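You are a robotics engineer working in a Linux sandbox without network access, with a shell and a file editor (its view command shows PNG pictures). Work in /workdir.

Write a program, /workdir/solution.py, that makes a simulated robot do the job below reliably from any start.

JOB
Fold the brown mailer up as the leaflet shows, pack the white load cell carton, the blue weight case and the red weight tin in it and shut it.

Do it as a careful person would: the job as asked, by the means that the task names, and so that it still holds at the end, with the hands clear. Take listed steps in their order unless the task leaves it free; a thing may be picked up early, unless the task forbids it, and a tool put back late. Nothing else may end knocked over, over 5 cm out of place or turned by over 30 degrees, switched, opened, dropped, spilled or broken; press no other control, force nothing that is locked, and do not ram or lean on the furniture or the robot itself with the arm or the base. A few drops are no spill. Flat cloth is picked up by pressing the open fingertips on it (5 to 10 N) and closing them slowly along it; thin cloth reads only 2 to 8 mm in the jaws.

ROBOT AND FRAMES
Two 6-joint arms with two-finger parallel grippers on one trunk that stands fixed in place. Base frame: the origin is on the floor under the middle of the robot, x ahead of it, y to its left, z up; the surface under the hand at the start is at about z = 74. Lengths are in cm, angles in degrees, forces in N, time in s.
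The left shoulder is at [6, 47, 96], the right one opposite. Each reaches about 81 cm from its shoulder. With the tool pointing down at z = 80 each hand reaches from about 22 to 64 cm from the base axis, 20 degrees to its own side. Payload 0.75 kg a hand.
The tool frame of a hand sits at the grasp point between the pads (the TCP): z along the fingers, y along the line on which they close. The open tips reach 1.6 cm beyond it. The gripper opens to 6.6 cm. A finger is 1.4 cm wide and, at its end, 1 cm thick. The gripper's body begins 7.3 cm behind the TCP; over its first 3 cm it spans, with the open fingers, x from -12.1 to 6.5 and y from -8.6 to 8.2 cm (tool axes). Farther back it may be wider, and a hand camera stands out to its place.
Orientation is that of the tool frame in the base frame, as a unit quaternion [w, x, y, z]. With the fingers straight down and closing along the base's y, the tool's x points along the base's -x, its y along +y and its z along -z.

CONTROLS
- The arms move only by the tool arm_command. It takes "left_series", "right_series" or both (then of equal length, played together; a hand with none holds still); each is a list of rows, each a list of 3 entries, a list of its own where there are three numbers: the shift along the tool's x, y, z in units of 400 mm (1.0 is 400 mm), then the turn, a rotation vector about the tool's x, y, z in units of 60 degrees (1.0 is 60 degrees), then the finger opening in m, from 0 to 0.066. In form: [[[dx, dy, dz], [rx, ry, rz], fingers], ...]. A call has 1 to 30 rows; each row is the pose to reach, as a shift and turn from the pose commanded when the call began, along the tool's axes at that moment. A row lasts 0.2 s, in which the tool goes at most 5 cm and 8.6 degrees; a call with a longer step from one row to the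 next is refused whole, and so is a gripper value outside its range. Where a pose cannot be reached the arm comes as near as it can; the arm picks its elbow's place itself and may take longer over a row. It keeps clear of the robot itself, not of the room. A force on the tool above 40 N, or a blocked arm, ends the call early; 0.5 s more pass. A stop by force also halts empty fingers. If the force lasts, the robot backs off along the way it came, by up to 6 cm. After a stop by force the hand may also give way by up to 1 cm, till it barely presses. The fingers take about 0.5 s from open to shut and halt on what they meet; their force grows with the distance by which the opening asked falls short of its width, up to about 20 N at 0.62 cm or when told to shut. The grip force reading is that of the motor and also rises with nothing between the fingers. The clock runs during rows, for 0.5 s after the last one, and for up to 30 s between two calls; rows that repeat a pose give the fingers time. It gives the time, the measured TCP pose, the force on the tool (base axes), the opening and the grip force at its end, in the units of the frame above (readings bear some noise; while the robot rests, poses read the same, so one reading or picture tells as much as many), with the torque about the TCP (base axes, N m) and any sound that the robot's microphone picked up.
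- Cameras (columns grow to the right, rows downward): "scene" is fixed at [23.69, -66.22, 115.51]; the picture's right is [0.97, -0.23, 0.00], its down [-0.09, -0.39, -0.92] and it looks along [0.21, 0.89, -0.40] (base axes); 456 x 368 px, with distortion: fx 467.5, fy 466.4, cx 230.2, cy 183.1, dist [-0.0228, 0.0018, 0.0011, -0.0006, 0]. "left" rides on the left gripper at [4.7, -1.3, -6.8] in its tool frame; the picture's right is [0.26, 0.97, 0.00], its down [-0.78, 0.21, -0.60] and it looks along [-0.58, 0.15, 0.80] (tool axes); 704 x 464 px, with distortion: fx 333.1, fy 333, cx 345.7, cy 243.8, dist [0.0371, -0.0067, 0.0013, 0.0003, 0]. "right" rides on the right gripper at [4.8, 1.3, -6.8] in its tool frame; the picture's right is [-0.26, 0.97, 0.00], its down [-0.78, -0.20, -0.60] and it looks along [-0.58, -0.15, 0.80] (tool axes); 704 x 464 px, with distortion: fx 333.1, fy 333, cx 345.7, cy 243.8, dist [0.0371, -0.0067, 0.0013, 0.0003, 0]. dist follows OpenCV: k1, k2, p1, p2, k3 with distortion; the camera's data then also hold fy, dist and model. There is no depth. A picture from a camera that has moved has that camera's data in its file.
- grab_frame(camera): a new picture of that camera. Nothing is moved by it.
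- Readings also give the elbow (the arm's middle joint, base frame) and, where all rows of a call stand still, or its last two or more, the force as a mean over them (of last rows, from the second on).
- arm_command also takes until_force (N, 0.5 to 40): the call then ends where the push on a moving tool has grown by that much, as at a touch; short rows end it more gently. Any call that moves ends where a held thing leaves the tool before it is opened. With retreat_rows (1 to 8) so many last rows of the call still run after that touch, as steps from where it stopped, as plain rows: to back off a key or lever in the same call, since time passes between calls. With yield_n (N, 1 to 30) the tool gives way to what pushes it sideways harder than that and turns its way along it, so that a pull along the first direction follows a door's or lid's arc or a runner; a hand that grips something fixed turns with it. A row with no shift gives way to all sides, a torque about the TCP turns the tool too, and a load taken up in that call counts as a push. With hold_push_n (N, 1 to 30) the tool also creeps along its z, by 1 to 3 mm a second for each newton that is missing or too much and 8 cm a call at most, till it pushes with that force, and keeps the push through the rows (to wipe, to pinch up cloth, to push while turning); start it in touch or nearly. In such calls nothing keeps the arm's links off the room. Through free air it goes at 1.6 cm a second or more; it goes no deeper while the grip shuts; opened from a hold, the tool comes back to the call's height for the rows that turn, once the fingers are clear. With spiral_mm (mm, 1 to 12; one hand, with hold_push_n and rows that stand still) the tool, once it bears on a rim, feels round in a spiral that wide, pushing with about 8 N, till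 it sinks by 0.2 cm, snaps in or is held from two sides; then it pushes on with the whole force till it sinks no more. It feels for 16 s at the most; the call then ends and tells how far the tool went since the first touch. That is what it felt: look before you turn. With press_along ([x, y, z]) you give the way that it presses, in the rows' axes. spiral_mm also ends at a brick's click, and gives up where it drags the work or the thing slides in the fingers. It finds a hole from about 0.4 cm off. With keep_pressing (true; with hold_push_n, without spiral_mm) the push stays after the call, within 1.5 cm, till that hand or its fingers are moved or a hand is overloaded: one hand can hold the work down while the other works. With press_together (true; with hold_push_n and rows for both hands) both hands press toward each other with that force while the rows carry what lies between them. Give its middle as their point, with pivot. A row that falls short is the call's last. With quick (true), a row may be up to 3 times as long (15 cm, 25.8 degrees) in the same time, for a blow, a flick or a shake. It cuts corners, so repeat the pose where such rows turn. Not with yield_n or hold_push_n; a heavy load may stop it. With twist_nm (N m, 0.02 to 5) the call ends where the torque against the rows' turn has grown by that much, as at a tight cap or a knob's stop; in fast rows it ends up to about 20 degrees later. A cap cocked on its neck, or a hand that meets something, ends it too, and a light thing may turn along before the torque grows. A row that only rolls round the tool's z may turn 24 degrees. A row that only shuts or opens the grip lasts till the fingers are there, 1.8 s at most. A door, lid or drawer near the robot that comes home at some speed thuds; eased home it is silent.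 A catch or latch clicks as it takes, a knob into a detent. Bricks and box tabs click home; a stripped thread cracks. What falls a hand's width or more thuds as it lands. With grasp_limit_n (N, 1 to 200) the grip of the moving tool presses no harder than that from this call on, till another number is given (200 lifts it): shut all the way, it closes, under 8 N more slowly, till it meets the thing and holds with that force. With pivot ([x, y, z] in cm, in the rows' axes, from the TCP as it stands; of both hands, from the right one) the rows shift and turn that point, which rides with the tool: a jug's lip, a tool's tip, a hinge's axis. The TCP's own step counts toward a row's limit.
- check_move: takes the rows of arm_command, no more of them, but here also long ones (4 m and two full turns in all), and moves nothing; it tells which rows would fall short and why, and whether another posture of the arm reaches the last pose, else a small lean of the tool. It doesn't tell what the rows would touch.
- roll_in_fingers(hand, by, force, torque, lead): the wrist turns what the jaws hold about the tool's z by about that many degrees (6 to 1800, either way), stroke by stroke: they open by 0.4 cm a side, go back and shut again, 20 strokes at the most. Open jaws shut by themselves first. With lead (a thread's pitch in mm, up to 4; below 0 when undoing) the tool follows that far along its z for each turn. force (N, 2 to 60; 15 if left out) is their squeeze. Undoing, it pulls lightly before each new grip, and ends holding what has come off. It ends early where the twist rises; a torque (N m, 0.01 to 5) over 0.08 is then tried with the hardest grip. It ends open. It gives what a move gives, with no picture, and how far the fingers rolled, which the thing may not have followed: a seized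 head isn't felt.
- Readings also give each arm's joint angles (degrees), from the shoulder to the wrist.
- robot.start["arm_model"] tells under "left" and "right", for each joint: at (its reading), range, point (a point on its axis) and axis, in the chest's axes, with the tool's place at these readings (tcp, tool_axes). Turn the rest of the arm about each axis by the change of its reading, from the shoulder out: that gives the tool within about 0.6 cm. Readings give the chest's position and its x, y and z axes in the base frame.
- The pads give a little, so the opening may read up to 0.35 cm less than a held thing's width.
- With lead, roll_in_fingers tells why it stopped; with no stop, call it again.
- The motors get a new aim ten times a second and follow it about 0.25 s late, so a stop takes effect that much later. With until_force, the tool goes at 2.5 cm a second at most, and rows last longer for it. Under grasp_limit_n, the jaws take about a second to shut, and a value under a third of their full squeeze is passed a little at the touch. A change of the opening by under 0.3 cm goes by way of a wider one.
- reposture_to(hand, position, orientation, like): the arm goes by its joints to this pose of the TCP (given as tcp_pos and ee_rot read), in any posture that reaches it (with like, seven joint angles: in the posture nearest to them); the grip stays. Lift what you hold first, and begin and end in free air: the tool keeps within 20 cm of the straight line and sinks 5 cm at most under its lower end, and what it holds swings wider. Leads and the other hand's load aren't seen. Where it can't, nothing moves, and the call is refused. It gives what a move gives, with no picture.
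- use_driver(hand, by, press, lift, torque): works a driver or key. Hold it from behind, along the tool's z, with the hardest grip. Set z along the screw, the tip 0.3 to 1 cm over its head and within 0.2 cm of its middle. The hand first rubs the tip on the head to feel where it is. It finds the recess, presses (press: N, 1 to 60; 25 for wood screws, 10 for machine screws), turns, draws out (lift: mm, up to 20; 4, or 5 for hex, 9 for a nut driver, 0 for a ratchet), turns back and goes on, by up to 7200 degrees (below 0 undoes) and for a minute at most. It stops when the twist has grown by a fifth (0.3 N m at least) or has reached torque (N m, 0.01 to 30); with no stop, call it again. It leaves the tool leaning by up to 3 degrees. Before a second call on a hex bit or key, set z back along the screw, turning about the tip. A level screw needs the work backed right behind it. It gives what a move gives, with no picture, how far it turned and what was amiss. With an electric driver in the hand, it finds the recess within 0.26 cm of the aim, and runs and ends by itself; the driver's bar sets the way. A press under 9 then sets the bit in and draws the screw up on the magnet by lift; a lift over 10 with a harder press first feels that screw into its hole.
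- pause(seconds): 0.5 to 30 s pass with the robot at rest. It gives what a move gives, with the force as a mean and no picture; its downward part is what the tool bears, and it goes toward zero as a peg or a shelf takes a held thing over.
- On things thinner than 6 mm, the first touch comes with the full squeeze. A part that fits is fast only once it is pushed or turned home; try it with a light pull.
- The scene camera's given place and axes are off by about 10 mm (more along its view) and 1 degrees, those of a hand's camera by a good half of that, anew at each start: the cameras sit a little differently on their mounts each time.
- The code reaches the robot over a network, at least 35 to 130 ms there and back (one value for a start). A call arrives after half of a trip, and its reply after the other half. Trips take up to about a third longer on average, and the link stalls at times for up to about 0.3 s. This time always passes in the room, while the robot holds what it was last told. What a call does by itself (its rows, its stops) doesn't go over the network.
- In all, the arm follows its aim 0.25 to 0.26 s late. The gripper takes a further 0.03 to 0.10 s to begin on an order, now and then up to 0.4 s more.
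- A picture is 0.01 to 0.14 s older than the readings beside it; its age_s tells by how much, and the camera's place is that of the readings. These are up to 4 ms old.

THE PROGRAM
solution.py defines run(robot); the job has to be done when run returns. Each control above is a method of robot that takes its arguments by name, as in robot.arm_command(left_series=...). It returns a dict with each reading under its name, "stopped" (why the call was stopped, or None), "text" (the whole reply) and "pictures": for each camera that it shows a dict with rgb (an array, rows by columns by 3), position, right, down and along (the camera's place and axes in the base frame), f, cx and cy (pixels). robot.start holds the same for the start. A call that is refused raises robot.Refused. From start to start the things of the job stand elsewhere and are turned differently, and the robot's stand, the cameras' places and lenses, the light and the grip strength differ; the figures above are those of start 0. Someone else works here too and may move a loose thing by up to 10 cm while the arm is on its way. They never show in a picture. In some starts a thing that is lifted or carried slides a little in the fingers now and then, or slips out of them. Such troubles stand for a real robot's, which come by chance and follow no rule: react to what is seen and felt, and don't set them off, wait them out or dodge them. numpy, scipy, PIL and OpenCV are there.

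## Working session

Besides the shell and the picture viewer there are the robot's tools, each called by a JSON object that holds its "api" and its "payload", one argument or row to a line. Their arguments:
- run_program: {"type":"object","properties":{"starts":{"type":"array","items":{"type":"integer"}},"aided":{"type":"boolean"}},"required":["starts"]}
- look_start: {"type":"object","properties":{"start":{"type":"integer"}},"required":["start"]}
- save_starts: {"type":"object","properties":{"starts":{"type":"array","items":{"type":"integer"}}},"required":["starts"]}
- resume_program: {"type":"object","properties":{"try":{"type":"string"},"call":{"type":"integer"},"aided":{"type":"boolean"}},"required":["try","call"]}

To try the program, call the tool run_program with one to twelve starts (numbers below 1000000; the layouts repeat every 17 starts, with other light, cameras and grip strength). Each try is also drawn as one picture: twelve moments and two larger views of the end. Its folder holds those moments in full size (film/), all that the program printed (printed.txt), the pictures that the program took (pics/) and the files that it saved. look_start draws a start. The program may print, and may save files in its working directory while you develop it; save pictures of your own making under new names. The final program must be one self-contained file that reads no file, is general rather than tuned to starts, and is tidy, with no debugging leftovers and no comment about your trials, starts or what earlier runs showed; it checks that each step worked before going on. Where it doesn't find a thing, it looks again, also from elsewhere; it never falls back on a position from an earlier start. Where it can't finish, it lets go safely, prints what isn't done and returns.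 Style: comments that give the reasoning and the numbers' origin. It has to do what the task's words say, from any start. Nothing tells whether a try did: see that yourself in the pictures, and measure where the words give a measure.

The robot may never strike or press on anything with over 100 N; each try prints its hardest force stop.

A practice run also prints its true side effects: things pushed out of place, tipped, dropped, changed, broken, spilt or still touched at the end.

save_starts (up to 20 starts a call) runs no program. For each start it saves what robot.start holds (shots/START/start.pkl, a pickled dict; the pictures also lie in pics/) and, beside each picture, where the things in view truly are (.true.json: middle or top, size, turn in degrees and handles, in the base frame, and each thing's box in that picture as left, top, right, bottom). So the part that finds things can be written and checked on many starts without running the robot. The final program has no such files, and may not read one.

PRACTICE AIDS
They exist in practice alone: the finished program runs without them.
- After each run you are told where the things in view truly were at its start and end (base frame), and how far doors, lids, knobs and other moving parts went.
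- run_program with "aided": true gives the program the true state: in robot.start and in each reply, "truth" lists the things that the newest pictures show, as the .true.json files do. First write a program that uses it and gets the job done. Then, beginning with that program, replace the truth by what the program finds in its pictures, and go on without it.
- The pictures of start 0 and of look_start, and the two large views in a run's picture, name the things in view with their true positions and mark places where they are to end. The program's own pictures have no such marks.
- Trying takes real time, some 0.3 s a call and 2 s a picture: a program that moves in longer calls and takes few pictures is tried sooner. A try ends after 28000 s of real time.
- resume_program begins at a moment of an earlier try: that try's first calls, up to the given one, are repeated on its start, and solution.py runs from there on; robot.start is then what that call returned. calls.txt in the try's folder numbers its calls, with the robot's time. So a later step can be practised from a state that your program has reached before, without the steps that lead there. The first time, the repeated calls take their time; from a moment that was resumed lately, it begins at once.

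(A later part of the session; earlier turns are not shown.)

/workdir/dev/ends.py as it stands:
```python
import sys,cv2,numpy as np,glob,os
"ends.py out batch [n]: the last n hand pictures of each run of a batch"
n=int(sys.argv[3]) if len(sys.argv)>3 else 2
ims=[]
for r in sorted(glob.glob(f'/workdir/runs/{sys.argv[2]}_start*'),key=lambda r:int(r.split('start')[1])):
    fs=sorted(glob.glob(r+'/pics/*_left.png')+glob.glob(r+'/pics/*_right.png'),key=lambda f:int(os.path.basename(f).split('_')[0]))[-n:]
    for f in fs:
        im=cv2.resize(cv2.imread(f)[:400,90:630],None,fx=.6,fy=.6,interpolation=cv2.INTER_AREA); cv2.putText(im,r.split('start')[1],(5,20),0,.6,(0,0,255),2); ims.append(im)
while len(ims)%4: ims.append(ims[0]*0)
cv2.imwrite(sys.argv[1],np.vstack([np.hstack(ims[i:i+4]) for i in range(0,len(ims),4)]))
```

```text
truly, at the start (base frame, cm): brown mailer middle [38.3, 18.0, 74.1], turned -99.0 degrees; white load cell carton middle [43.3, -12.3, 74.8], turned -72.0 degrees; brown mailer inside top [38.7, 17.9, 74.3], turned -99.0 degrees; blue weight case middle [31.4, -10.7, 74.8], turned 151.0 degrees; red weight tin middle [54.9, -19.4, 74.8], turned 167.0 degrees; brown mailer front wall middle [29.8, 19.3, 74.1], turned to 0.0 degrees (shut 90.0, open 0.0); brown mailer right front ear middle [28.3, 8.4, 74.1], turned to -0.0 degrees (shut 90.0, open 0.0); brown mailer right outer wall middle [36.5, 6.4, 74.1], turned to -0.0 degrees (shut 90.0, open 0.0); brown mailer right wall top middle [36.0, 3.2, 74.1], turned to 0.0 degrees (shut 90.0, open 0.0); brown mailer right inner wall middle [35.5, 0.0, 74.1], turned to 0.0 degrees (shut 90.0, open 0.0); brown mailer back wall middle [46.7, 16.7, 74.1], turned to -0.0 degrees (shut 90.0, open 0.0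); brown mailer right back ear middle [44.9, 5.9, 74.1], turned to 0.0 degrees (shut 90.0, open 0.0); brown mailer left front ear middle [31.6, 30.1, 74.1], turned to -0.0 degrees (shut 90.0, open 0.0); brown mailer left outer wall middle [40.0, 29.6, 74.1], turned to -0.0 degrees (shut 90.0, open 0.0); blue spacer middle [36.5, -29.0, 74.6], turned -86.0 degrees; brown mailer left wall top middle [40.5, 32.8, 74.1], turned to 0.0 degrees (shut 90.0, open 0.0)
truly, at the end (base frame, cm): brown mailer middle [34.6, 2.6, 74.1], turned -86.0 degrees; blue spacer middle [36.5, -37.5, 74.6], turned -95.0 degrees; bar load cell middle [29.0, -33.5, 76.5], turned -90.0 degrees; balance base middle [36.5, -57.0, 76.8], turned -90.0 degrees; thumb nut middle [44.0, -37.0, 74.7], turned 0.0 degrees; blue spacer middle [36.5, -29.0, 74.6], turned -86.0 degrees; pan pad middle [51.5, -41.5, 74.9], turned -90.0 degrees; pan pad middle [52.1, -46.5, 74.9], turned -90.0 degrees; thumb nut middle [44.0, -29.0, 74.7], turned 0.0 degrees; pan pad middle [51.5, -51.5, 74.9], turned -90.0 degrees; bubble level middle [51.5, -35.5, 74.8], turned -90.0 degrees; pan pad middle [52.1, -56.5, 74.9], turned -90.0 degrees; overload stop middle [51.5, -29.0, 74.6], turned -90.0 degrees; display module middle [52.0, -64.8, 75.1], turned -90.0 degrees; brown mailer left wall top middle [34.1, 11.1, 80.0], turned to 87.5 degrees (shut 90.0, open 0.0); brown mailer left outer wall middle [34.0, 11.5, 77.1], turned to 89.5 degrees (shut 90.0, open 0.0)
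truly, parts that move: brown mailer front wall turns from 90 (shut) to 0 (open) degrees: 0 at the start, 0 to 145.5 on the way, 86.5 at the end; brown mailer right front ear turns from 90 (shut) to 0 (open) degrees: -0 at the start, -20.9 to 149.6 on the way, 89.5 at the end; brown mailer right outer wall turns from 90 (shut) to 0 (open) degrees: -0 at the start, -0 to 90.4 on the way, 89.5 at the end; brown mailer right wall top turns from 90 (shut) to 0 (open) degrees: 0 at the start, 0 to 99.6 on the way, 86.3 at the end; brown mailer right inner wall turns from 90 (shut) to 0 (open) degrees: 0 at the start, 0 to 110.6 on the way, 93 at the end; brown mailer back wall turns from 90 (shut) to 0 (open) degrees: -0 at the start, -0.1 to 160.3 on the way, 90.5 at the end; brown mailer right back ear turns from 90 (shut) to 0 (open) degrees: 0 at the start, -76.3 to 151.6 on the way, 89.5 at the end; brown mailer left front ear turns from 90 (shut) to 0 (open) degrees: -0 at the start, -20.9 to 150.3 on the way, 89.5 at the end
While trying to pack the blue weight case: the blue weight case has moved.
The mailer is folded, packed and shut.

start 222: the program ran to its end; ended at 1778 s after 816 calls; force stops 0; side effects: none; picture: runs/098_start222/film.png
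truly, at the start (base frame, cm): brown mailer middle [32.2, 25.6, 74.1], turned -75.0 degrees; white load cell carton middle [30.0, -4.3, 74.8], turned -142.0 degrees; brown mailer inside top [32.6, 25.7, 74.3], turned -75.0 degrees; blue weight case middle [40.8, -5.8, 74.8], turned 138.0 degrees; red weight tin middle [45.9, 5.7, 74.8], turned 113.0 degrees; brown mailer left lid wing middle [46.1, 39.5, 74.1], turned to 0.0 degrees (shut 90.0, open 0.0); brown mailer left back ear middle [37.5, 38.4, 74.1], turned to 0.0 degrees (shut 90.0, open 0.0); brown mailer lid middle [48.5, 29.9, 74.1], turned to -0.0 degrees (shut 90.0, open 0.0); brown mailer back wall middle [40.4, 27.8, 74.1], turned to -0.0 degrees (shut 90.0, open 0.0); brown mailer left outer wall middle [29.1, 36.9, 74.1], turned to -0.0 degrees (shut 90.0, open 0.0); brown mailer left wall top middle [28.3, 40.1, 74.1], turned to 0.0 degrees (shut 90.0, open 0.0); brown mailer left inner wall middle [27.5, 43.1, 74.1], turned to 0.0 degrees (shut 90.0, open 0.0); brown mailer tuck flap middle [56.3, 32.0, 74.1], turned to -0.0 degrees (shut 90.0, open 0.0); brown mailer right inner wall middle [36.8, 8.0, 74.1], turned to 0.0 degrees (shut 90.0, open 0.0); brown mailer right front ear middle [26.9, 12.8, 74.1], turned to -0.0 degrees (shut 90.0, open 0.0); brown mailer right wall top middle [36.0, 11.1, 74.1], turned to 0.0 degrees (shut 90.0, open 0.0)
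truly, at the end (base frame, cm): brown mailer middle [34.8, 3.3, 74.1], turned -84.0 degrees; balance base middle [36.5, -47.0, 76.8], turned -90.0 degrees; blue spacer middle [36.5, -27.5, 74.6], turned -95.0 degrees; pan pad middle [51.5, -41.5, 74.9], turned -90.0 degrees; pan pad middle [52.1, -46.5, 74.9], turned -90.0 degrees; pan pad middle [52.1, -36.5, 74.9], turned -90.0 degrees; display module middle [52.0, -54.8, 75.1], turned -90.0 degrees; thumb nut middle [44.0, -27.0, 74.7], turned 0.0 degrees; bar load cell middle [29.0, -23.5, 76.5], turned -90.0 degrees; pan pad middle [51.5, -31.5, 74.9], turned -90.0 degrees; pan carrier middle [32.5, -69.5, 74.8], turned -85.0 degrees; blue spacer middle [36.5, -19.0, 74.6], turned -86.0 degrees; bubble level middle [51.5, -25.5, 74.8], turned -90.0 degrees; thumb nut middle [44.0, -19.0, 74.7], turned 0.0 degrees; brown mailer left wall top middle [33.9, 11.8, 80.0], turned to 90.3 degrees (shut 90.0, open 0.0); round pan middle [49.0, -70.5, 75.3], turned 0.0 degrees
truly, parts that move: brown mailer left lid wing turns from 90 (shut) to 0 (open) degrees: 0 at the start, -4.5 to 118.3 on the way, 88.9 at the end; brown mailer left back ear turns from 90 (shut) to 0 (open) degrees: 0 at the start, -78.6 to 147.3 on the way, 89.5 at the end; brown mailer lid turns from 90 (shut) to 0 (open) degrees: -0 at the start, -89.6 to 91.1 on the way, 91.1 at the end; brown mailer back wall turns from 90 (shut) to 0 (open) degrees: -0 at the start, -0.1 to 161 on the way, 91.3 at the end; brown mailer left outer wall turns from 90 (shut) to 0 (open) degrees: -0 at the start, -0 to 90.4 on the way, 89.5 at the end; brown mailer left wall top turns from 90 (shut) to 0 (open) degrees: 0 at the start, 0 to 98.9 on the way,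 90.3 at the end; brown mailer left inner wall turns from 90 (shut) to 0 (open) degrees: 0 at the start, 0 to 101.1 on the way, 88.9 at the end; brown mailer tuck flap turns from 90 (shut) to 0 (open) degrees: -0 at the start, -0.1 to 118.1 on the way, 88.3 at the end
While trying to pack the white load cell carton: the white load cell carton is nowhere to be seen.
While trying to pack the white load cell carton: the white load cell carton is nowhere to be seen.
While trying to pack the white load cell carton: the white load cell carton is nowhere to be seen.
While trying to pack the white load cell carton: the white load cell carton is nowhere to be seen.
The mailer is folded, packed and shut.

start 223: the program ran to its end; ended at 1727 s after 731 calls; force stops 0; side effects: none; picture: runs/098_start223/film.png
truly, at the start (base frame, cm): brown mailer middle [35.5, 30.7, 74.1], turned -105.0 degrees; white load cell carton middle [57.3, 8.0, 74.8], turned -110.0 degrees; brown mailer inside top [35.9, 30.6, 74.3], turned -105.0 degrees; blue weight case middle [28.6, -8.8, 74.8], turned 27.0 degrees; red weight tin middle [43.5, -1.4, 74.8], turned -45.0 degrees; brown mailer left outer wall middle [38.7, 42.0, 74.1], turned to -0.0 degrees (shut 90.0, open 0.0); brown mailer left back ear middle [46.6, 39.0, 74.1], turned to 0.0 degrees (shut 90.0, open 0.0); brown mailer left wall top middle [39.5, 45.1, 74.1], turned to 0.0 degrees (shut 90.0, open 0.0); brown mailer left inner wall middle [40.4, 48.2, 74.1], turned to 0.0 degrees (shut 90.0, open 0.0); brown mailer back wall middle [43.8, 28.4, 74.1], turned to -0.0 degrees (shut 90.0, open 0.0); brown mailer left front ear middle [30.3, 43.5, 74.1], turned to -0.0 degrees (shut 90.0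, open 0.0); brown mailer left lid wing middle [54.6, 35.6, 74.1], turned to 0.0 degrees (shut 90.0, open 0.0); brown mailer front wall middle [27.3, 32.9, 74.1], turned to 0.0 degrees (shut 90.0, open 0.0); brown mailer lid middle [51.9, 26.2, 74.1], turned to -0.0 degrees (shut 90.0, open 0.0); brown mailer right back ear middle [40.7, 17.8, 74.1], turned to 0.0 degrees (shut 90.0, open 0.0); brown mailer right outer wall middle [32.4, 19.3, 74.1], turned to -0.0 degrees (shut 90.0, open 0.0)
truly, at the end (base frame, cm): brown mailer middle [34.9, 2.6, 74.1], turned -86.0 degrees; balance base middle [36.5, -47.0, 76.8], turned -90.0 degrees; blue spacer middle [36.5, -27.5, 74.6], turned -95.0 degrees; pan pad middle [51.5, -41.5, 74.9], turned -90.0 degrees; pan pad middle [52.1, -46.5, 74.9], turned -90.0 degrees; pan pad middle [52.1, -36.5, 74.9], turned -90.0 degrees; display module middle [52.0, -54.8, 75.1], turned -90.0 degrees; bar load cell middle [29.0, -23.5, 76.5], turned -90.0 degrees; thumb nut middle [44.0, -27.0, 74.7], turned 0.0 degrees; pan pad middle [51.5, -31.5, 74.9], turned -90.0 degrees; pan carrier middle [32.5, -69.5, 74.8], turned -85.0 degrees; blue spacer middle [36.5, -19.0, 74.6], turned -86.0 degrees; bubble level middle [51.5, -25.5, 74.8], turned -90.0 degrees; thumb nut middle [44.0, -19.0, 74.7], turned 0.0 degrees; round pan middle [49.0, -70.5, 75.3], turned 0.0 degrees; brown mailer left wall top middle [34.3, 11.1, 80.0], turned to 83.3 degrees (shut 90.0, open 0.0)
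truly, parts that move: brown mailer left outer wall turns from 90 (shut) to 0 (open) degrees: -0 at the start, -0 to 90.5 on the way, 89.5 at the end; brown mailer left back ear turns from 90 (shut) to 0 (open) degrees: 0 at the start, -76.7 to 148.8 on the way, 89.5 at the end; brown mailer left wall top turns from 90 (shut) to 0 (open) degrees: 0 at the start, 0 to 98.6 on the way, 83.3 at the end; brown mailer left inner wall turns from 90 (shut) to 0 (open) degrees: 0 at the start, -0.1 to 110.1 on the way, 96 at the end; brown mailer back wall turns from 90 (shut) to 0 (open) degrees: -0 at the start, -0.1 to 160.4 on the way, 88.1 at the end; brown mailer left front ear turns from 90 (shut) to 0 (open) degrees: -0 at the start, -11.1 to 149.1 on the way, 89.5 at the end; brown mailer left lid wing turns from 90 (shut) to 0 (open) degrees: 0 at the start, -6.7 to 119.5 on the way, 88.9 at the end; brown mailer front wall turns from 90 (shut) to 0 (open) degrees: 0 at the start, 0 to 146.9 on the way, 87.5 at the end
The red weight tin slipped out of the fingers; looking for it.
The mailer is folded, packed and shut.
```

```bash
cd /workdir; python dev/ends.py /tmp/a.png 098; cat runs/098_start222/printed.txt; ls runs/098_start222/pics | head -100; cmp solution.py /tmp/solution_ctx17_b.py
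```

```text
While trying to pack the white load cell carton: the white load cell carton is nowhere to be seen.
While trying to pack the white load cell carton: the white load cell carton is nowhere to be seen.
While trying to pack the white load cell carton: the white load cell carton is nowhere to be seen.
While trying to pack the white load cell carton: the white load cell carton is nowhere to be seen.
The mailer is folded, packed and shut.
000_left.json
000_left.png
000_right.json
000_right.png
000_scene.json
000_scene.png
006_left.json
006_left.png
008_left.json
008_left.png
012_right.json
012_right.png
014_right.json
014_right.png
017_right.json
017_right.png
019_right.json
019_right.png
021_right.json
021_right.png
025_left.json
025_left.png
028_left.json
028_left.png
031_left.json
031_left.png
034_left.json
034_left.png
036_left.json
036_left.png
039_left.json
039_left.png
044_right.json
044_right.png
048_right.json
048_right.png
050_right.json
050_right.png
054_right.json
054_right.png
057_right.json
057_right.png
059_right.json
059_right.png
064_left.json
064_left.png
066_left.json
066_left.png
079_left.json
079_left.png
083_left.json
083_left.png
085_left.json
085_left.png
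096_left.json
096_left.png
100_left.json
100_left.png
103_left.json
103_left.png
114_left.json
114_left.png
126_left.json
126_left.png
142_right.json
142_right.png
153_left.json
153_left.png
155_left.json
155_left.png
158_left.json
158_left.png
160_left.json
160_left.png
162_left.json
162_left.png
166_right.json
166_right.png
168_right.json
168_right.png
170_right.json
170_right.png
172_right.json
172_right.png
180_left.json
180_left.png
203_left.json
203_left.png
211_left.json
211_left.png
244_left.json
244_left.png
252_left.json
252_left.png
283_left.json
283_left.png
285_left.json
285_left.png
295_left.json
295_left.png
```

View /tmp/a.png

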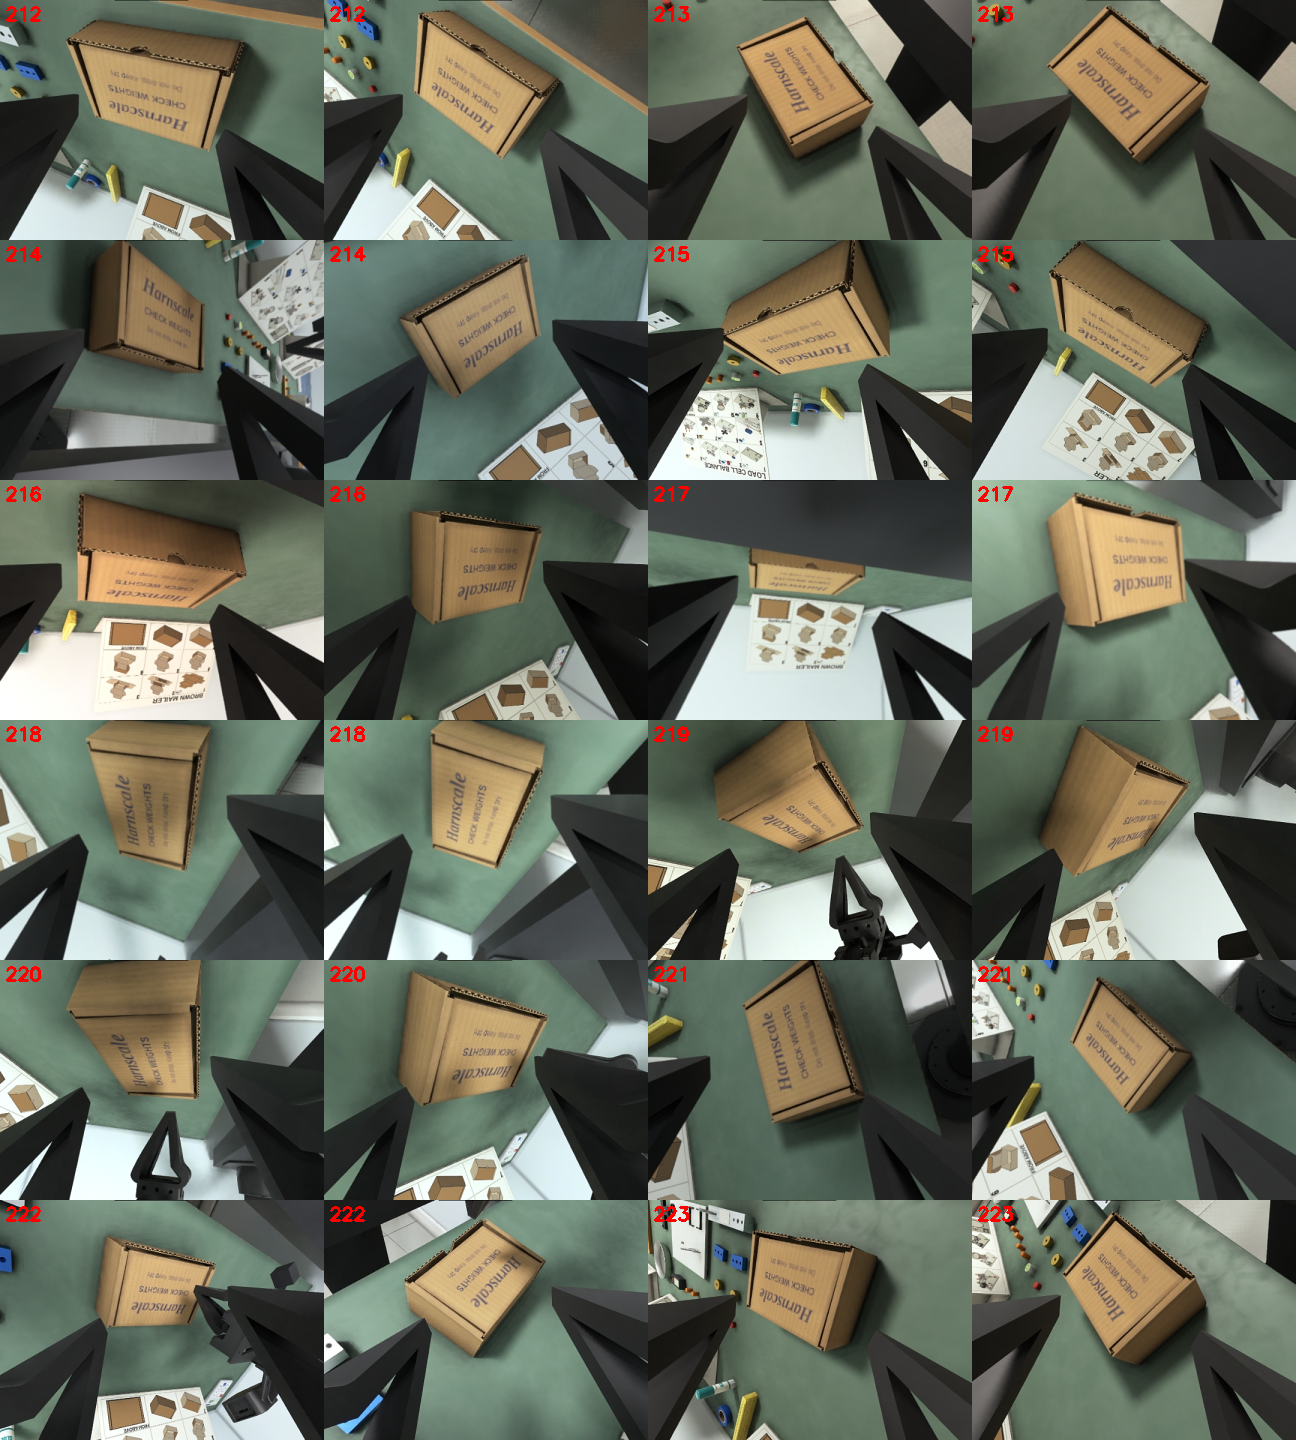

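```bash
cd /workdir; ls runs/098_start222 runs/098_start222/film; ls runs/098_start222/pics | grep png | tr '\n' ' '; cat src/90_job.py
```

```text
runs/098_start222:
calls.txt
film
film.png
pics
printed.txt
solution.py

runs/098_start222/film:
00_0s.png
01_52s.png
02_101s.png
03_178s.png
04_278s.png
05_399s.png
06_630s.png
07_834s.png
08_1030s.png
09_1274s.png
10_1492s.png
11_1778s.png
000_left.png 000_right.png 000_scene.png 006_left.png 008_left.png 012_right.png 014_right.png 017_right.png 019_right.png 021_right.png 025_left.png 028_left.png 031_left.png 034_left.png 036_left.png 039_left.png 044_right.png 048_right.png 050_right.png 054_right.png 057_right.png 059_right.png 064_left.png 066_left.png 079_left.png 083_left.png 085_left.png 096_left.png 100_left.png 103_left.png 114_left.png 126_left.png 142_right.png 153_left.png 155_left.png 158_left.png 160_left.png 162_left.png 166_right.png 168_right.png 170_right.png 172_right.png 180_left.png 203_left.png 211_left.png 244_left.png 252_left.png 283_left.png 285_left.png 295_left.png 316_left.png 335_left.png 344_right.png 364_right.png 381_right.png 385_right.png 392_right.png 430_right.png 447_right.png 452_left.png 481_left.png 500_left.png 509_right.png 512_left.png 515_left.png 526_right.png 528_right.png 531_left.png 533_left.png 545_left.png 547_left.png 550_left.png 552_left.png 563_left.png 565_right.png 568_left.png 571_left.png 574_right.png 576_right.png 579_left.png 582_right.png 585_left.png 587_left.png 590_right.png 593_left.png 596_right.png 598_right.png 600_right.png 602_right.png 604_right.png 607_left.png 609_left.png 613_right.png 616_left.png 619_right.png 621_right.png 624_left.png 627_right.png 629_right.png 631_right.png 633_right.png 636_left.png 639_right.png 641_right.png 643_right.png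 645_right.png 647_right.png 650_left.png 653_right.png 657_left.png 660_right.png 663_left.png 666_right.png 668_right.png 670_right.png 673_left.png 676_right.png 679_left.png 682_right.png 684_right.png 686_right.png 688_right.png 690_right.png 693_left.png 695_left.png 698_right.png 701_left.png 705_right.png 708_left.png 711_right.png 713_right.png 716_left.png 718_left.png 721_right.png 723_right.png 725_right.png 727_right.png 729_right.png 731_right.png 734_left.png 737_right.png 740_left.png 743_right.png 746_left.png 749_right.png 751_right.png 753_right.png 756_right.png 758_right.png 760_right.png 762_right.png 765_left.png 767_left.png 769_left.png 783_right.png 795_right.png 797_right.png 811_left.png 824_left.png 826_left.png 847_left.png 866_right.png 875_right.png 877_right.png 

# ---------------------------------------------------------------------------------------------- the job

class Job(Closer):
    """The steps in the leaflet's order, each tried until the pictures show that it worked."""

    @property
    def seen(self):
        """Whether the mailer has been looked at since it was last worked on."""
        return self.outcomes == [{}]

    def pursue(self, aim, done, action, check, tries=4):
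        """Act and check until done() holds; after a snag the hands draw back first."""
        for _ in range(tries):
            if done():
                return
            for part in (action, check):
                try:
                    part()
                except Snag as snag:
                    print(f'While trying to {aim}: {snag}.')
                    self.draw_back()
        if not done():
            raise GiveUp(f'could not {aim}')

    def fold(self, aim, limits, action, *also):
        """Pursue a step that is done when the creases have been seen at these angles at least."""
        self.pursue(aim, lambda: self.seen and all(self.mailer.angles[name] >= least for name, least in limits.items()),
                    lambda: self.seen and action(), lambda: self.look(*also), 6)

    def draw_back(self):
        """Let go of the card and leave it the way the fingers point, which is the way they came.

        A hand lower than a side flap is long may have one leaning on it, so it leaves before the holding hand does.
        """
        for hand in sorted(HANDS, key=lambda hand: bool(self.held) and self.held.hand == hand):
            for _ in range(3):
                try:
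                    if self.aim(hand)[2, 3] < TABLE + 12.5 or self.space(hand).clearance(self.arm[hand].q)[0] < 2:
                        self.jaws(hand, self.width(hand) + 1.2 * (self.width(hand) > 0.08))
                        self.move(hand, shift(0, 0, 3) @ self.aim(hand) @ shift(0, 0, -4), pace=1)
                except Snag:
                    self.arm[hand].bias *= 0
        self.held = None

    def give_up(self):
        self.draw_back()
        for hand in HANDS:
            try:
                self.stand_by(hand)
            except Snag:
                self.draw_back()

    def lies_at(self, place, distance, angle):
        return np.less(gap(self.mailer.pose, flat_pose(*place)), (distance, angle)).all()

    def swept(self):
        """Points of the table that the blank and the fingers will pass over."""
        now, swing = self.mailer.place, wrap(-self.mailer.place[2])
        pivot = apply(flat_pose(*WORK), BLANK_CENTRE) + TURNING_ROOM
        turning = [np.r_[(pivot - turn(EZ * heading) @ BLANK_CENTRE)[:2], heading]
                   for heading in now[2] + np.linspace(0, swing, 14)]
        rim = np.vstack([PANEL_POINTS[name] for name in PANELS])[::3]
        standing = rim[rim[:, 0] < 11.5]  # the lid is in the air by the time the blank is at FOLD
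        fingers = cover(np.array([(-2.5, -23), (2.5, -23), (2.5, 23), (-2.5, 23)]), [0])
        return np.vstack([apply(flat_pose(*place), rim) for place in [now, *steps(now, turning[0], 12), *turning, WORK]]
                         + [apply(flat_pose(*place), standing) for place in steps(WORK, FOLD, 3)]
                         + [apply(flat_pose(*FOLD), fingers), apply(flat_pose(*PACK), rim[abs(rim).max(1) < 12])])

    def make_room(self):
        """Move the items that are in the blank's way, or will be out of reach once the lid stands in the air."""
        def aside(item):
            return (item.place is not None and barred.query(item.points()[:, :2])[0].min() > 1
                    and (item in moved or self.packing_room(item, item.pose()[None])[0] > 0.3))

        def park(item):
            self.park(item, swept)
            moved.append(item)

        swept, moved = self.swept(), []
        barred = cKDTree(swept[:, :2])
        for item in self.items:
            self.pursue(f'find the {item.name}', lambda: item.place is not None, lambda: None, lambda: self.find(item), 2)
        self.stand_by(*HANDS)
        for item in self.items:
            self.pursue(f'move the {item.name} aside', lambda: aside(item),
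                        lambda: item.place is not None and park(item), lambda: self.find(item), 5)

    def place_blank(self):
        self.pursue('slide the blank into place', lambda: self.lies_at(WORK, 1, 3.5), lambda: self.tow(WORK), self.look, 12)

    def back_wall(self):
        def action():
            if self.mailer.angles['back'] < 25:
                self.place_blank()
                self.fold('lift the wing', {'left wing': 28}, self.lift_wing, 'left wing')
            self.raise_back()
        self.fold('raise the back wall', {'back': 72}, action, 'back', 'lid')

    def front_wall(self):
        self.fold('raise the front wall', {'front': 72}, self.raise_front, 'front')

    def ears(self):
        for name in EAR_PUSHES:
            self.fold(f'fold in the {name}', {name: 65}, lambda: self.fold_ear(name))

    def sides(self):
        for hand in ('right', 'left'):
            self.fold(f'lock the {hand} wall', {f'{hand} outer': 75, f'{hand} inner': 70}, lambda: self.roll_side(hand))
            self.mailer.angles.update(LOCKED_WALL[hand])
            if self.heard.count('click') < 2:
                self.press_ridge(hand)
            self.slack.update(dict.fromkeys(LOCKED_WALL[hand], 0.5))

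    def place_box(self, place=PACK):
        self.pursue('move the box', lambda: self.lies_at(place, 1.4, 5), lambda: self.drag(place), lambda: self.look('lid'))

    def stow(self, item, slack):
        """An item that will not be set right is left close to a wall in the end: the flap can nudge it aside."""
        def check():
            self.find(item)
            self.look()

        slacks = iter(np.maximum((0, 0, 0, 0.2, 0.4, 0.6, 0.6, 0.6), slack))
        self.pursue(f'pack the {item.name}', lambda: self.packed(item, next(slacks)),
                    lambda: item.place is not None and self.pack(item), check, 7)

    def pack_all(self):
        for item in self.items:
            self.stow(item, 0)
        for item in self.items[:-1]:  # the later ones may have pushed it, so it has to be seen in the box again
            item.place = None
            self.stow(item, 0.8)

    def lid_flaps(self):
        self.place_box()
        self.look('lid', 'tuck')
        self.fold('crease the tuck flap', {'tuck': 60}, self.crease_tuck, 'tuck', 'lid', 'right wing')
        self.fold('crease the right wing', {'right wing': 60}, lambda: self.crease_wing('right'), 'lid', *WINGS)
        self.fold('crease the left wing', {'left wing': 60}, lambda: self.crease_wing('left'), 'lid', 'left wing')

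    def wings(self):
        self.fold('stand the lid up', {'lid': -12}, self.raise_lid, 'lid', *WINGS)
        self.place_box(SHUT)
        self.fold('get the wings into the box', {'lid': 36}, self.lower_wings, 'lid', 'tuck')

    def close(self):
        """The last degrees of the lid hide between the walls, so they are felt; that it stays down is seen."""
        def action():
            felt[:] = [self.press_lid() if self.mailer.angles['lid'] > 74 else self.shut()]

        felt = [False]
        self.pursue('shut the lid', lambda: felt[0] and self.seen and self.mailer.angles['lid'] > 79,
                    lambda: self.seen and action(), lambda: self.look('lid'), 7)
        self.stand_by(*HANDS)

    def begin(self):
        self.pursue('find the flat blank', lambda: len(self.sightings) > 7, self.survey, lambda: None, 3)

    def regauge(self):
        """Calibrate again on the blank where it now lies, since that is where the fine work is done."""
        before = len(self.sightings)
        self.pursue('calibrate the arms', lambda: len(self.sightings) > before + 3, lambda: self.gauge(4), lambda: None, 3)


def run(robot):
    job = Job(robot)
    stages = [('find the blank', job.begin), ('clear the table', job.make_room), ('place the blank', job.place_blank),
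              ('calibrate', job.regauge), ('raise the back wall', job.back_wall), ('raise the front wall', job.front_wall),
              ('fold the ears in', job.ears), ('lock the side walls', job.sides), ('move the box', job.place_box),
              ('pack the three things', job.pack_all), ("crease the lid's flaps", job.lid_flaps),
              ('get the wings in', job.wings), ('shut the lid', job.close)]
    for k, (_, stage) in enumerate(stages):
        try:
            stage()
        except (GiveUp, Snag) as reason:
            job.give_up()
            print(f'Stopped: {reason}. Not done: {", ".join(name for name, _ in stages[k:])}.')
            return
    print('The mailer is folded, packed and shut.')
```

```bash
cd /workdir; P=runs/098_start222/pics; python dev/m.py /tmp/a.png $P/{526_right,528_right,531_left,533_left,545_left,547_left,550_left,552_left,563_left,565_right,568_left,571_left,574_right,576_right,579_left,582_right}.png; python dev/m.py /tmp/b.png $P/{746_left,749_right,751_right,753_right,756_right,758_right,760_right,762_right,765_left,767_left,769_left,783_right,795_right,797_right,811_left,824_left}.png; cat src/55_table.py
```

```text
# ---------------------------------------------------------------------------------------------- the table

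ITEM_HEIGHT = 1.7
BEARINGS = np.array([cos_sin(angle) for angle in range(0, 360, 10)])
FINGER_CORNERS = np.array([(x * wide, y * thick, -back) for back, wide, thick in ((0, 0.7, 0.9), (2, 1.3, 1.0))
                           for x in (-1, 1) for y in (-1, 1)])

Grip = namedtuple('Grip', 'pose width lean skew')  # the hand's pose in the item's frame


def patches(mask):
    """The convex hulls of the mask's patches, and of the parts into which they fall at necks.

    The white carton may touch the white leaflet; from 38 cm it is 30 pixels wide, so a neck is anything less.
    """
    def disc(size):
        return cv2.getStructuringElement(cv2.MORPH_ELLIPSE, (size, size))

    mask = cv2.morphologyEx(mask.astype(np.uint8), cv2.MORPH_CLOSE, np.ones((3, 3)))
    yield from map(cv2.convexHull, cv2.findContours(mask, cv2.RETR_LIST, cv2.CHAIN_APPROX_SIMPLE)[0])
    for neck in (15, 29):
        count, cores = cv2.connectedComponents(cv2.erode(ndimage.binary_fill_holes(mask).astype(np.uint8), disc(neck)))
        for k in range(1, count):
            part = cv2.findNonZero(cv2.dilate((cores == k).astype(np.uint8), disc(neck + neck // 10 * 2)) & mask)
            if part is not None:
                yield cv2.convexHull(part)


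def support(R, normal):
    """How far from a plane with this normal the tips' frame lies when the shut fingers, turned by R, touch it."""
    return -(FINGER_CORNERS @ R.T @ normal).min()


class Item:
    """One of the things to pack, and where it was last seen: x, y and the heading of its length."""

    def __init__(self, name, colour, length, width, rounding, slot):
        self.name, self.colour, self.length, self.width, self.slot = name, colour, length, width, slot
        self.outline = np.sign(BEARINGS.round(3)) * (vec(length, width) / 2 - rounding) + BEARINGS * rounding
        self.headings = range(0, 360, 15 if length == width else 180)  # turns that make no difference
        self.packed_by = length if length < 6 else width  # the span that leaves the fingers room in the box
        self.place, self.level = None, 0.0  # level: how far above the table it stands

    @property
    def opening(self):
        """Of the jaws as they come down round it; in the box its neighbours leave little room."""
        return min(6.6, self.packed_by + (1.2 if self.level else 2.8))

    def pose(self):
        return shift(0, 0, self.level) @ flat_pose(*self.place)

    def prism(self, low=0.0, high=ITEM_HEIGHT):
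        return np.vstack([np.c_[self.outline, np.full(len(self.outline), z)] for z in (low, high)])

    def points(self):
        return apply(self.pose(), cover(cv2.convexHull(self.outline.astype(np.float32))[:, 0], (0.6, 1.5), 0.7))

    def grips(self, most_lean, skews=(0,)):
        """Ways to hold it through its middle. The hand leans about the closing line, so the pads stay flat.

        A long thing that lies across the line of reach may have to be taken askew.
        """
        spans = [(0, self.width)] + [(90, self.length)] * (self.width < self.length < 6)
        grips = []
        for (across, width), heading, skew, lean in itertools.product(
                spans, self.headings, skews if self.length > 6 else (0,), range(-most_lean, most_lean + 1, 6)):
            R = turn(EZ * (across + heading + skew)) @ tool(0, lean, 180)
            depth = (ITEM_HEIGHT / 2 - support(R, EZ) - 0.2) / -R[2, 2]  # the tips stay 0.2 above the ground
            grips.append(Grip(pose(EZ * ITEM_HEIGHT / 2 + R[:, 2] * depth, R), width, abs(lean), abs(skew)))
        return grips

    def cargo(self, grip):
        """Balls that cover it, in the frame of the tips that hold it."""
        centres = apply(inv(grip.pose), np.c_[self.outline[::3] * 0.8, np.full(12, ITEM_HEIGHT / 2)])
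        return [np.c_[centres, np.full(12, 1.0)]]

    def candidates(self, view):
        """The places of all patches in the view that have this item's colour and size, each with its misfit."""
        prism = self.prism(self.level + 0.1, self.level + ITEM_HEIGHT)
        for hull in patches(getattr(view, self.colour) > 0.5):
            footprint = view.ground(hull[:, 0], TABLE + self.level + ITEM_HEIGHT * 0.7)[:, :2].astype(np.float32)
            distance = np.linalg.norm(np.r_[footprint.mean(0), TABLE] - view.camera[:3, 3])
            if distance > 55 or not 0.55 < cv2.contourArea(footprint) / (self.length * self.width) < 2:
                continue
            # All three have a white top or label, which tape rolls and spacers lack.
            inside = cv2.fillConvexPoly(np.zeros(view.mat.shape, np.uint8), hull, 1)
            if view.white[inside > 0].mean() < (0.75 if self.colour == 'white' else 0.12):
                continue
            if self.colour == 'white' and (view.red + view.blue)[cv2.dilate(inside, np.ones((7, 7))) > 0].mean() > 0.08:
                continue
            centre, sides, angle = cv2.minAreaRect(footprint)
            extents = (hull[:, 0] @ BEARINGS.T).max(0) + 0.5

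            def misfits(place):
                reach = (view.project(apply(flat_pose(*place), prism)) @ BEARINGS.T).max(0)
                return (reach - extents) * distance / view.lens[0, 0]

            fit = least_squares(misfits, (*centre, angle + 90 * (sides[0] < sides[1])), loss='soft_l1', f_scale=0.2,
                                x_scale=(1, 1, 15))
            yield math.sqrt((fit.fun ** 2).mean()), fit.x

    def locate(self, views):
        """Take the place that fits best; a true sighting fits to 0.3 cm. Returns whether there was one."""
        found = [pair for view in views for pair in self.candidates(view)
                 if pair[0] < 0.3 and pair[1][0] < FAR_LIMIT + 2]  # beyond that, it is a picture in the leaflet
        if found:
            self.place = min(found, key=lambda pair: pair[0])[1]
        return bool(found)

    def covers_mat(self, view):
        """Whether it is still in its place, judged from so close that the fingers may hide its outline.

        Two views disagree by up to 0.3 cm, so only what lies 0.7 cm inside the outline counts.
        """
        core = self.prism(ITEM_HEIGHT) * (1 - 1.4 / self.length, 1 - 1.4 / self.width, 1)
        return sample(view.mat, view.project(apply(self.pose(), core))).mean() < 0.35


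class Table:
    """Whatever else stands on the table: a block of cells that count as solid until a camera sees through them."""

    LOW, HIGH, LEVELS = (20, -62), (66, 76), (0.5, 2.0, 3.5, 5.0, 6.5)

    def __init__(self):
        self.cells = np.stack(np.meshgrid(*map(np.arange, self.LOW, self.HIGH), indexing='ij'), -1)
        self.mat = np.zeros(self.cells.shape[:2], bool)
        self.solid = np.ones((len(self.LEVELS), *self.mat.shape), bool)

    def carve(self, view):
        """Free the cells through which the view shows the mat, as far as it is sharp enough for small parts."""
        clear = cv2.erode(cv2.dilate(view.mat, np.ones((3, 3))), np.ones((9, 9)))  # grain goes, small parts grow
        near = np.linalg.norm(self.cells - view.camera[:2, 3], axis=-1) < 42
        self.mat |= view.level(view.mat, self.LOW, self.HIGH, 1) > 0.9
        for solid, z in zip(self.solid, self.LEVELS):
            solid &= ~near | (view.level(clear, self.LOW, self.HIGH, 1, TABLE + z) < 0.9)

    def vacate(self, points):
        """Free the cells under a thing that is kept track of by itself."""
        self.solid[:, cKDTree(points[:, :2]).query(self.cells)[0] < 2.5] = False

    @property
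    def edge(self):
        """The x of the mat's near edge."""
        return self.LOW[0] + np.argmax(self.mat.sum(1) > 25)

    @property
    def end(self):
        """The y of the mat's left end, where a wall stands. Till it is seen, only the left arm's base tells of room."""
        return max(56, self.LOW[1] + np.flatnonzero(self.mat.sum(0) > 12).max(initial=0))

    def points(self):
        standing = np.logical_and.accumulate(self.solid) & (self.cells[..., 0] > self.edge + 1)
        return np.vstack([np.c_[self.cells[solid], np.full(solid.sum(), TABLE + z)]
                          for solid, z in zip(standing, self.LEVELS)])
```

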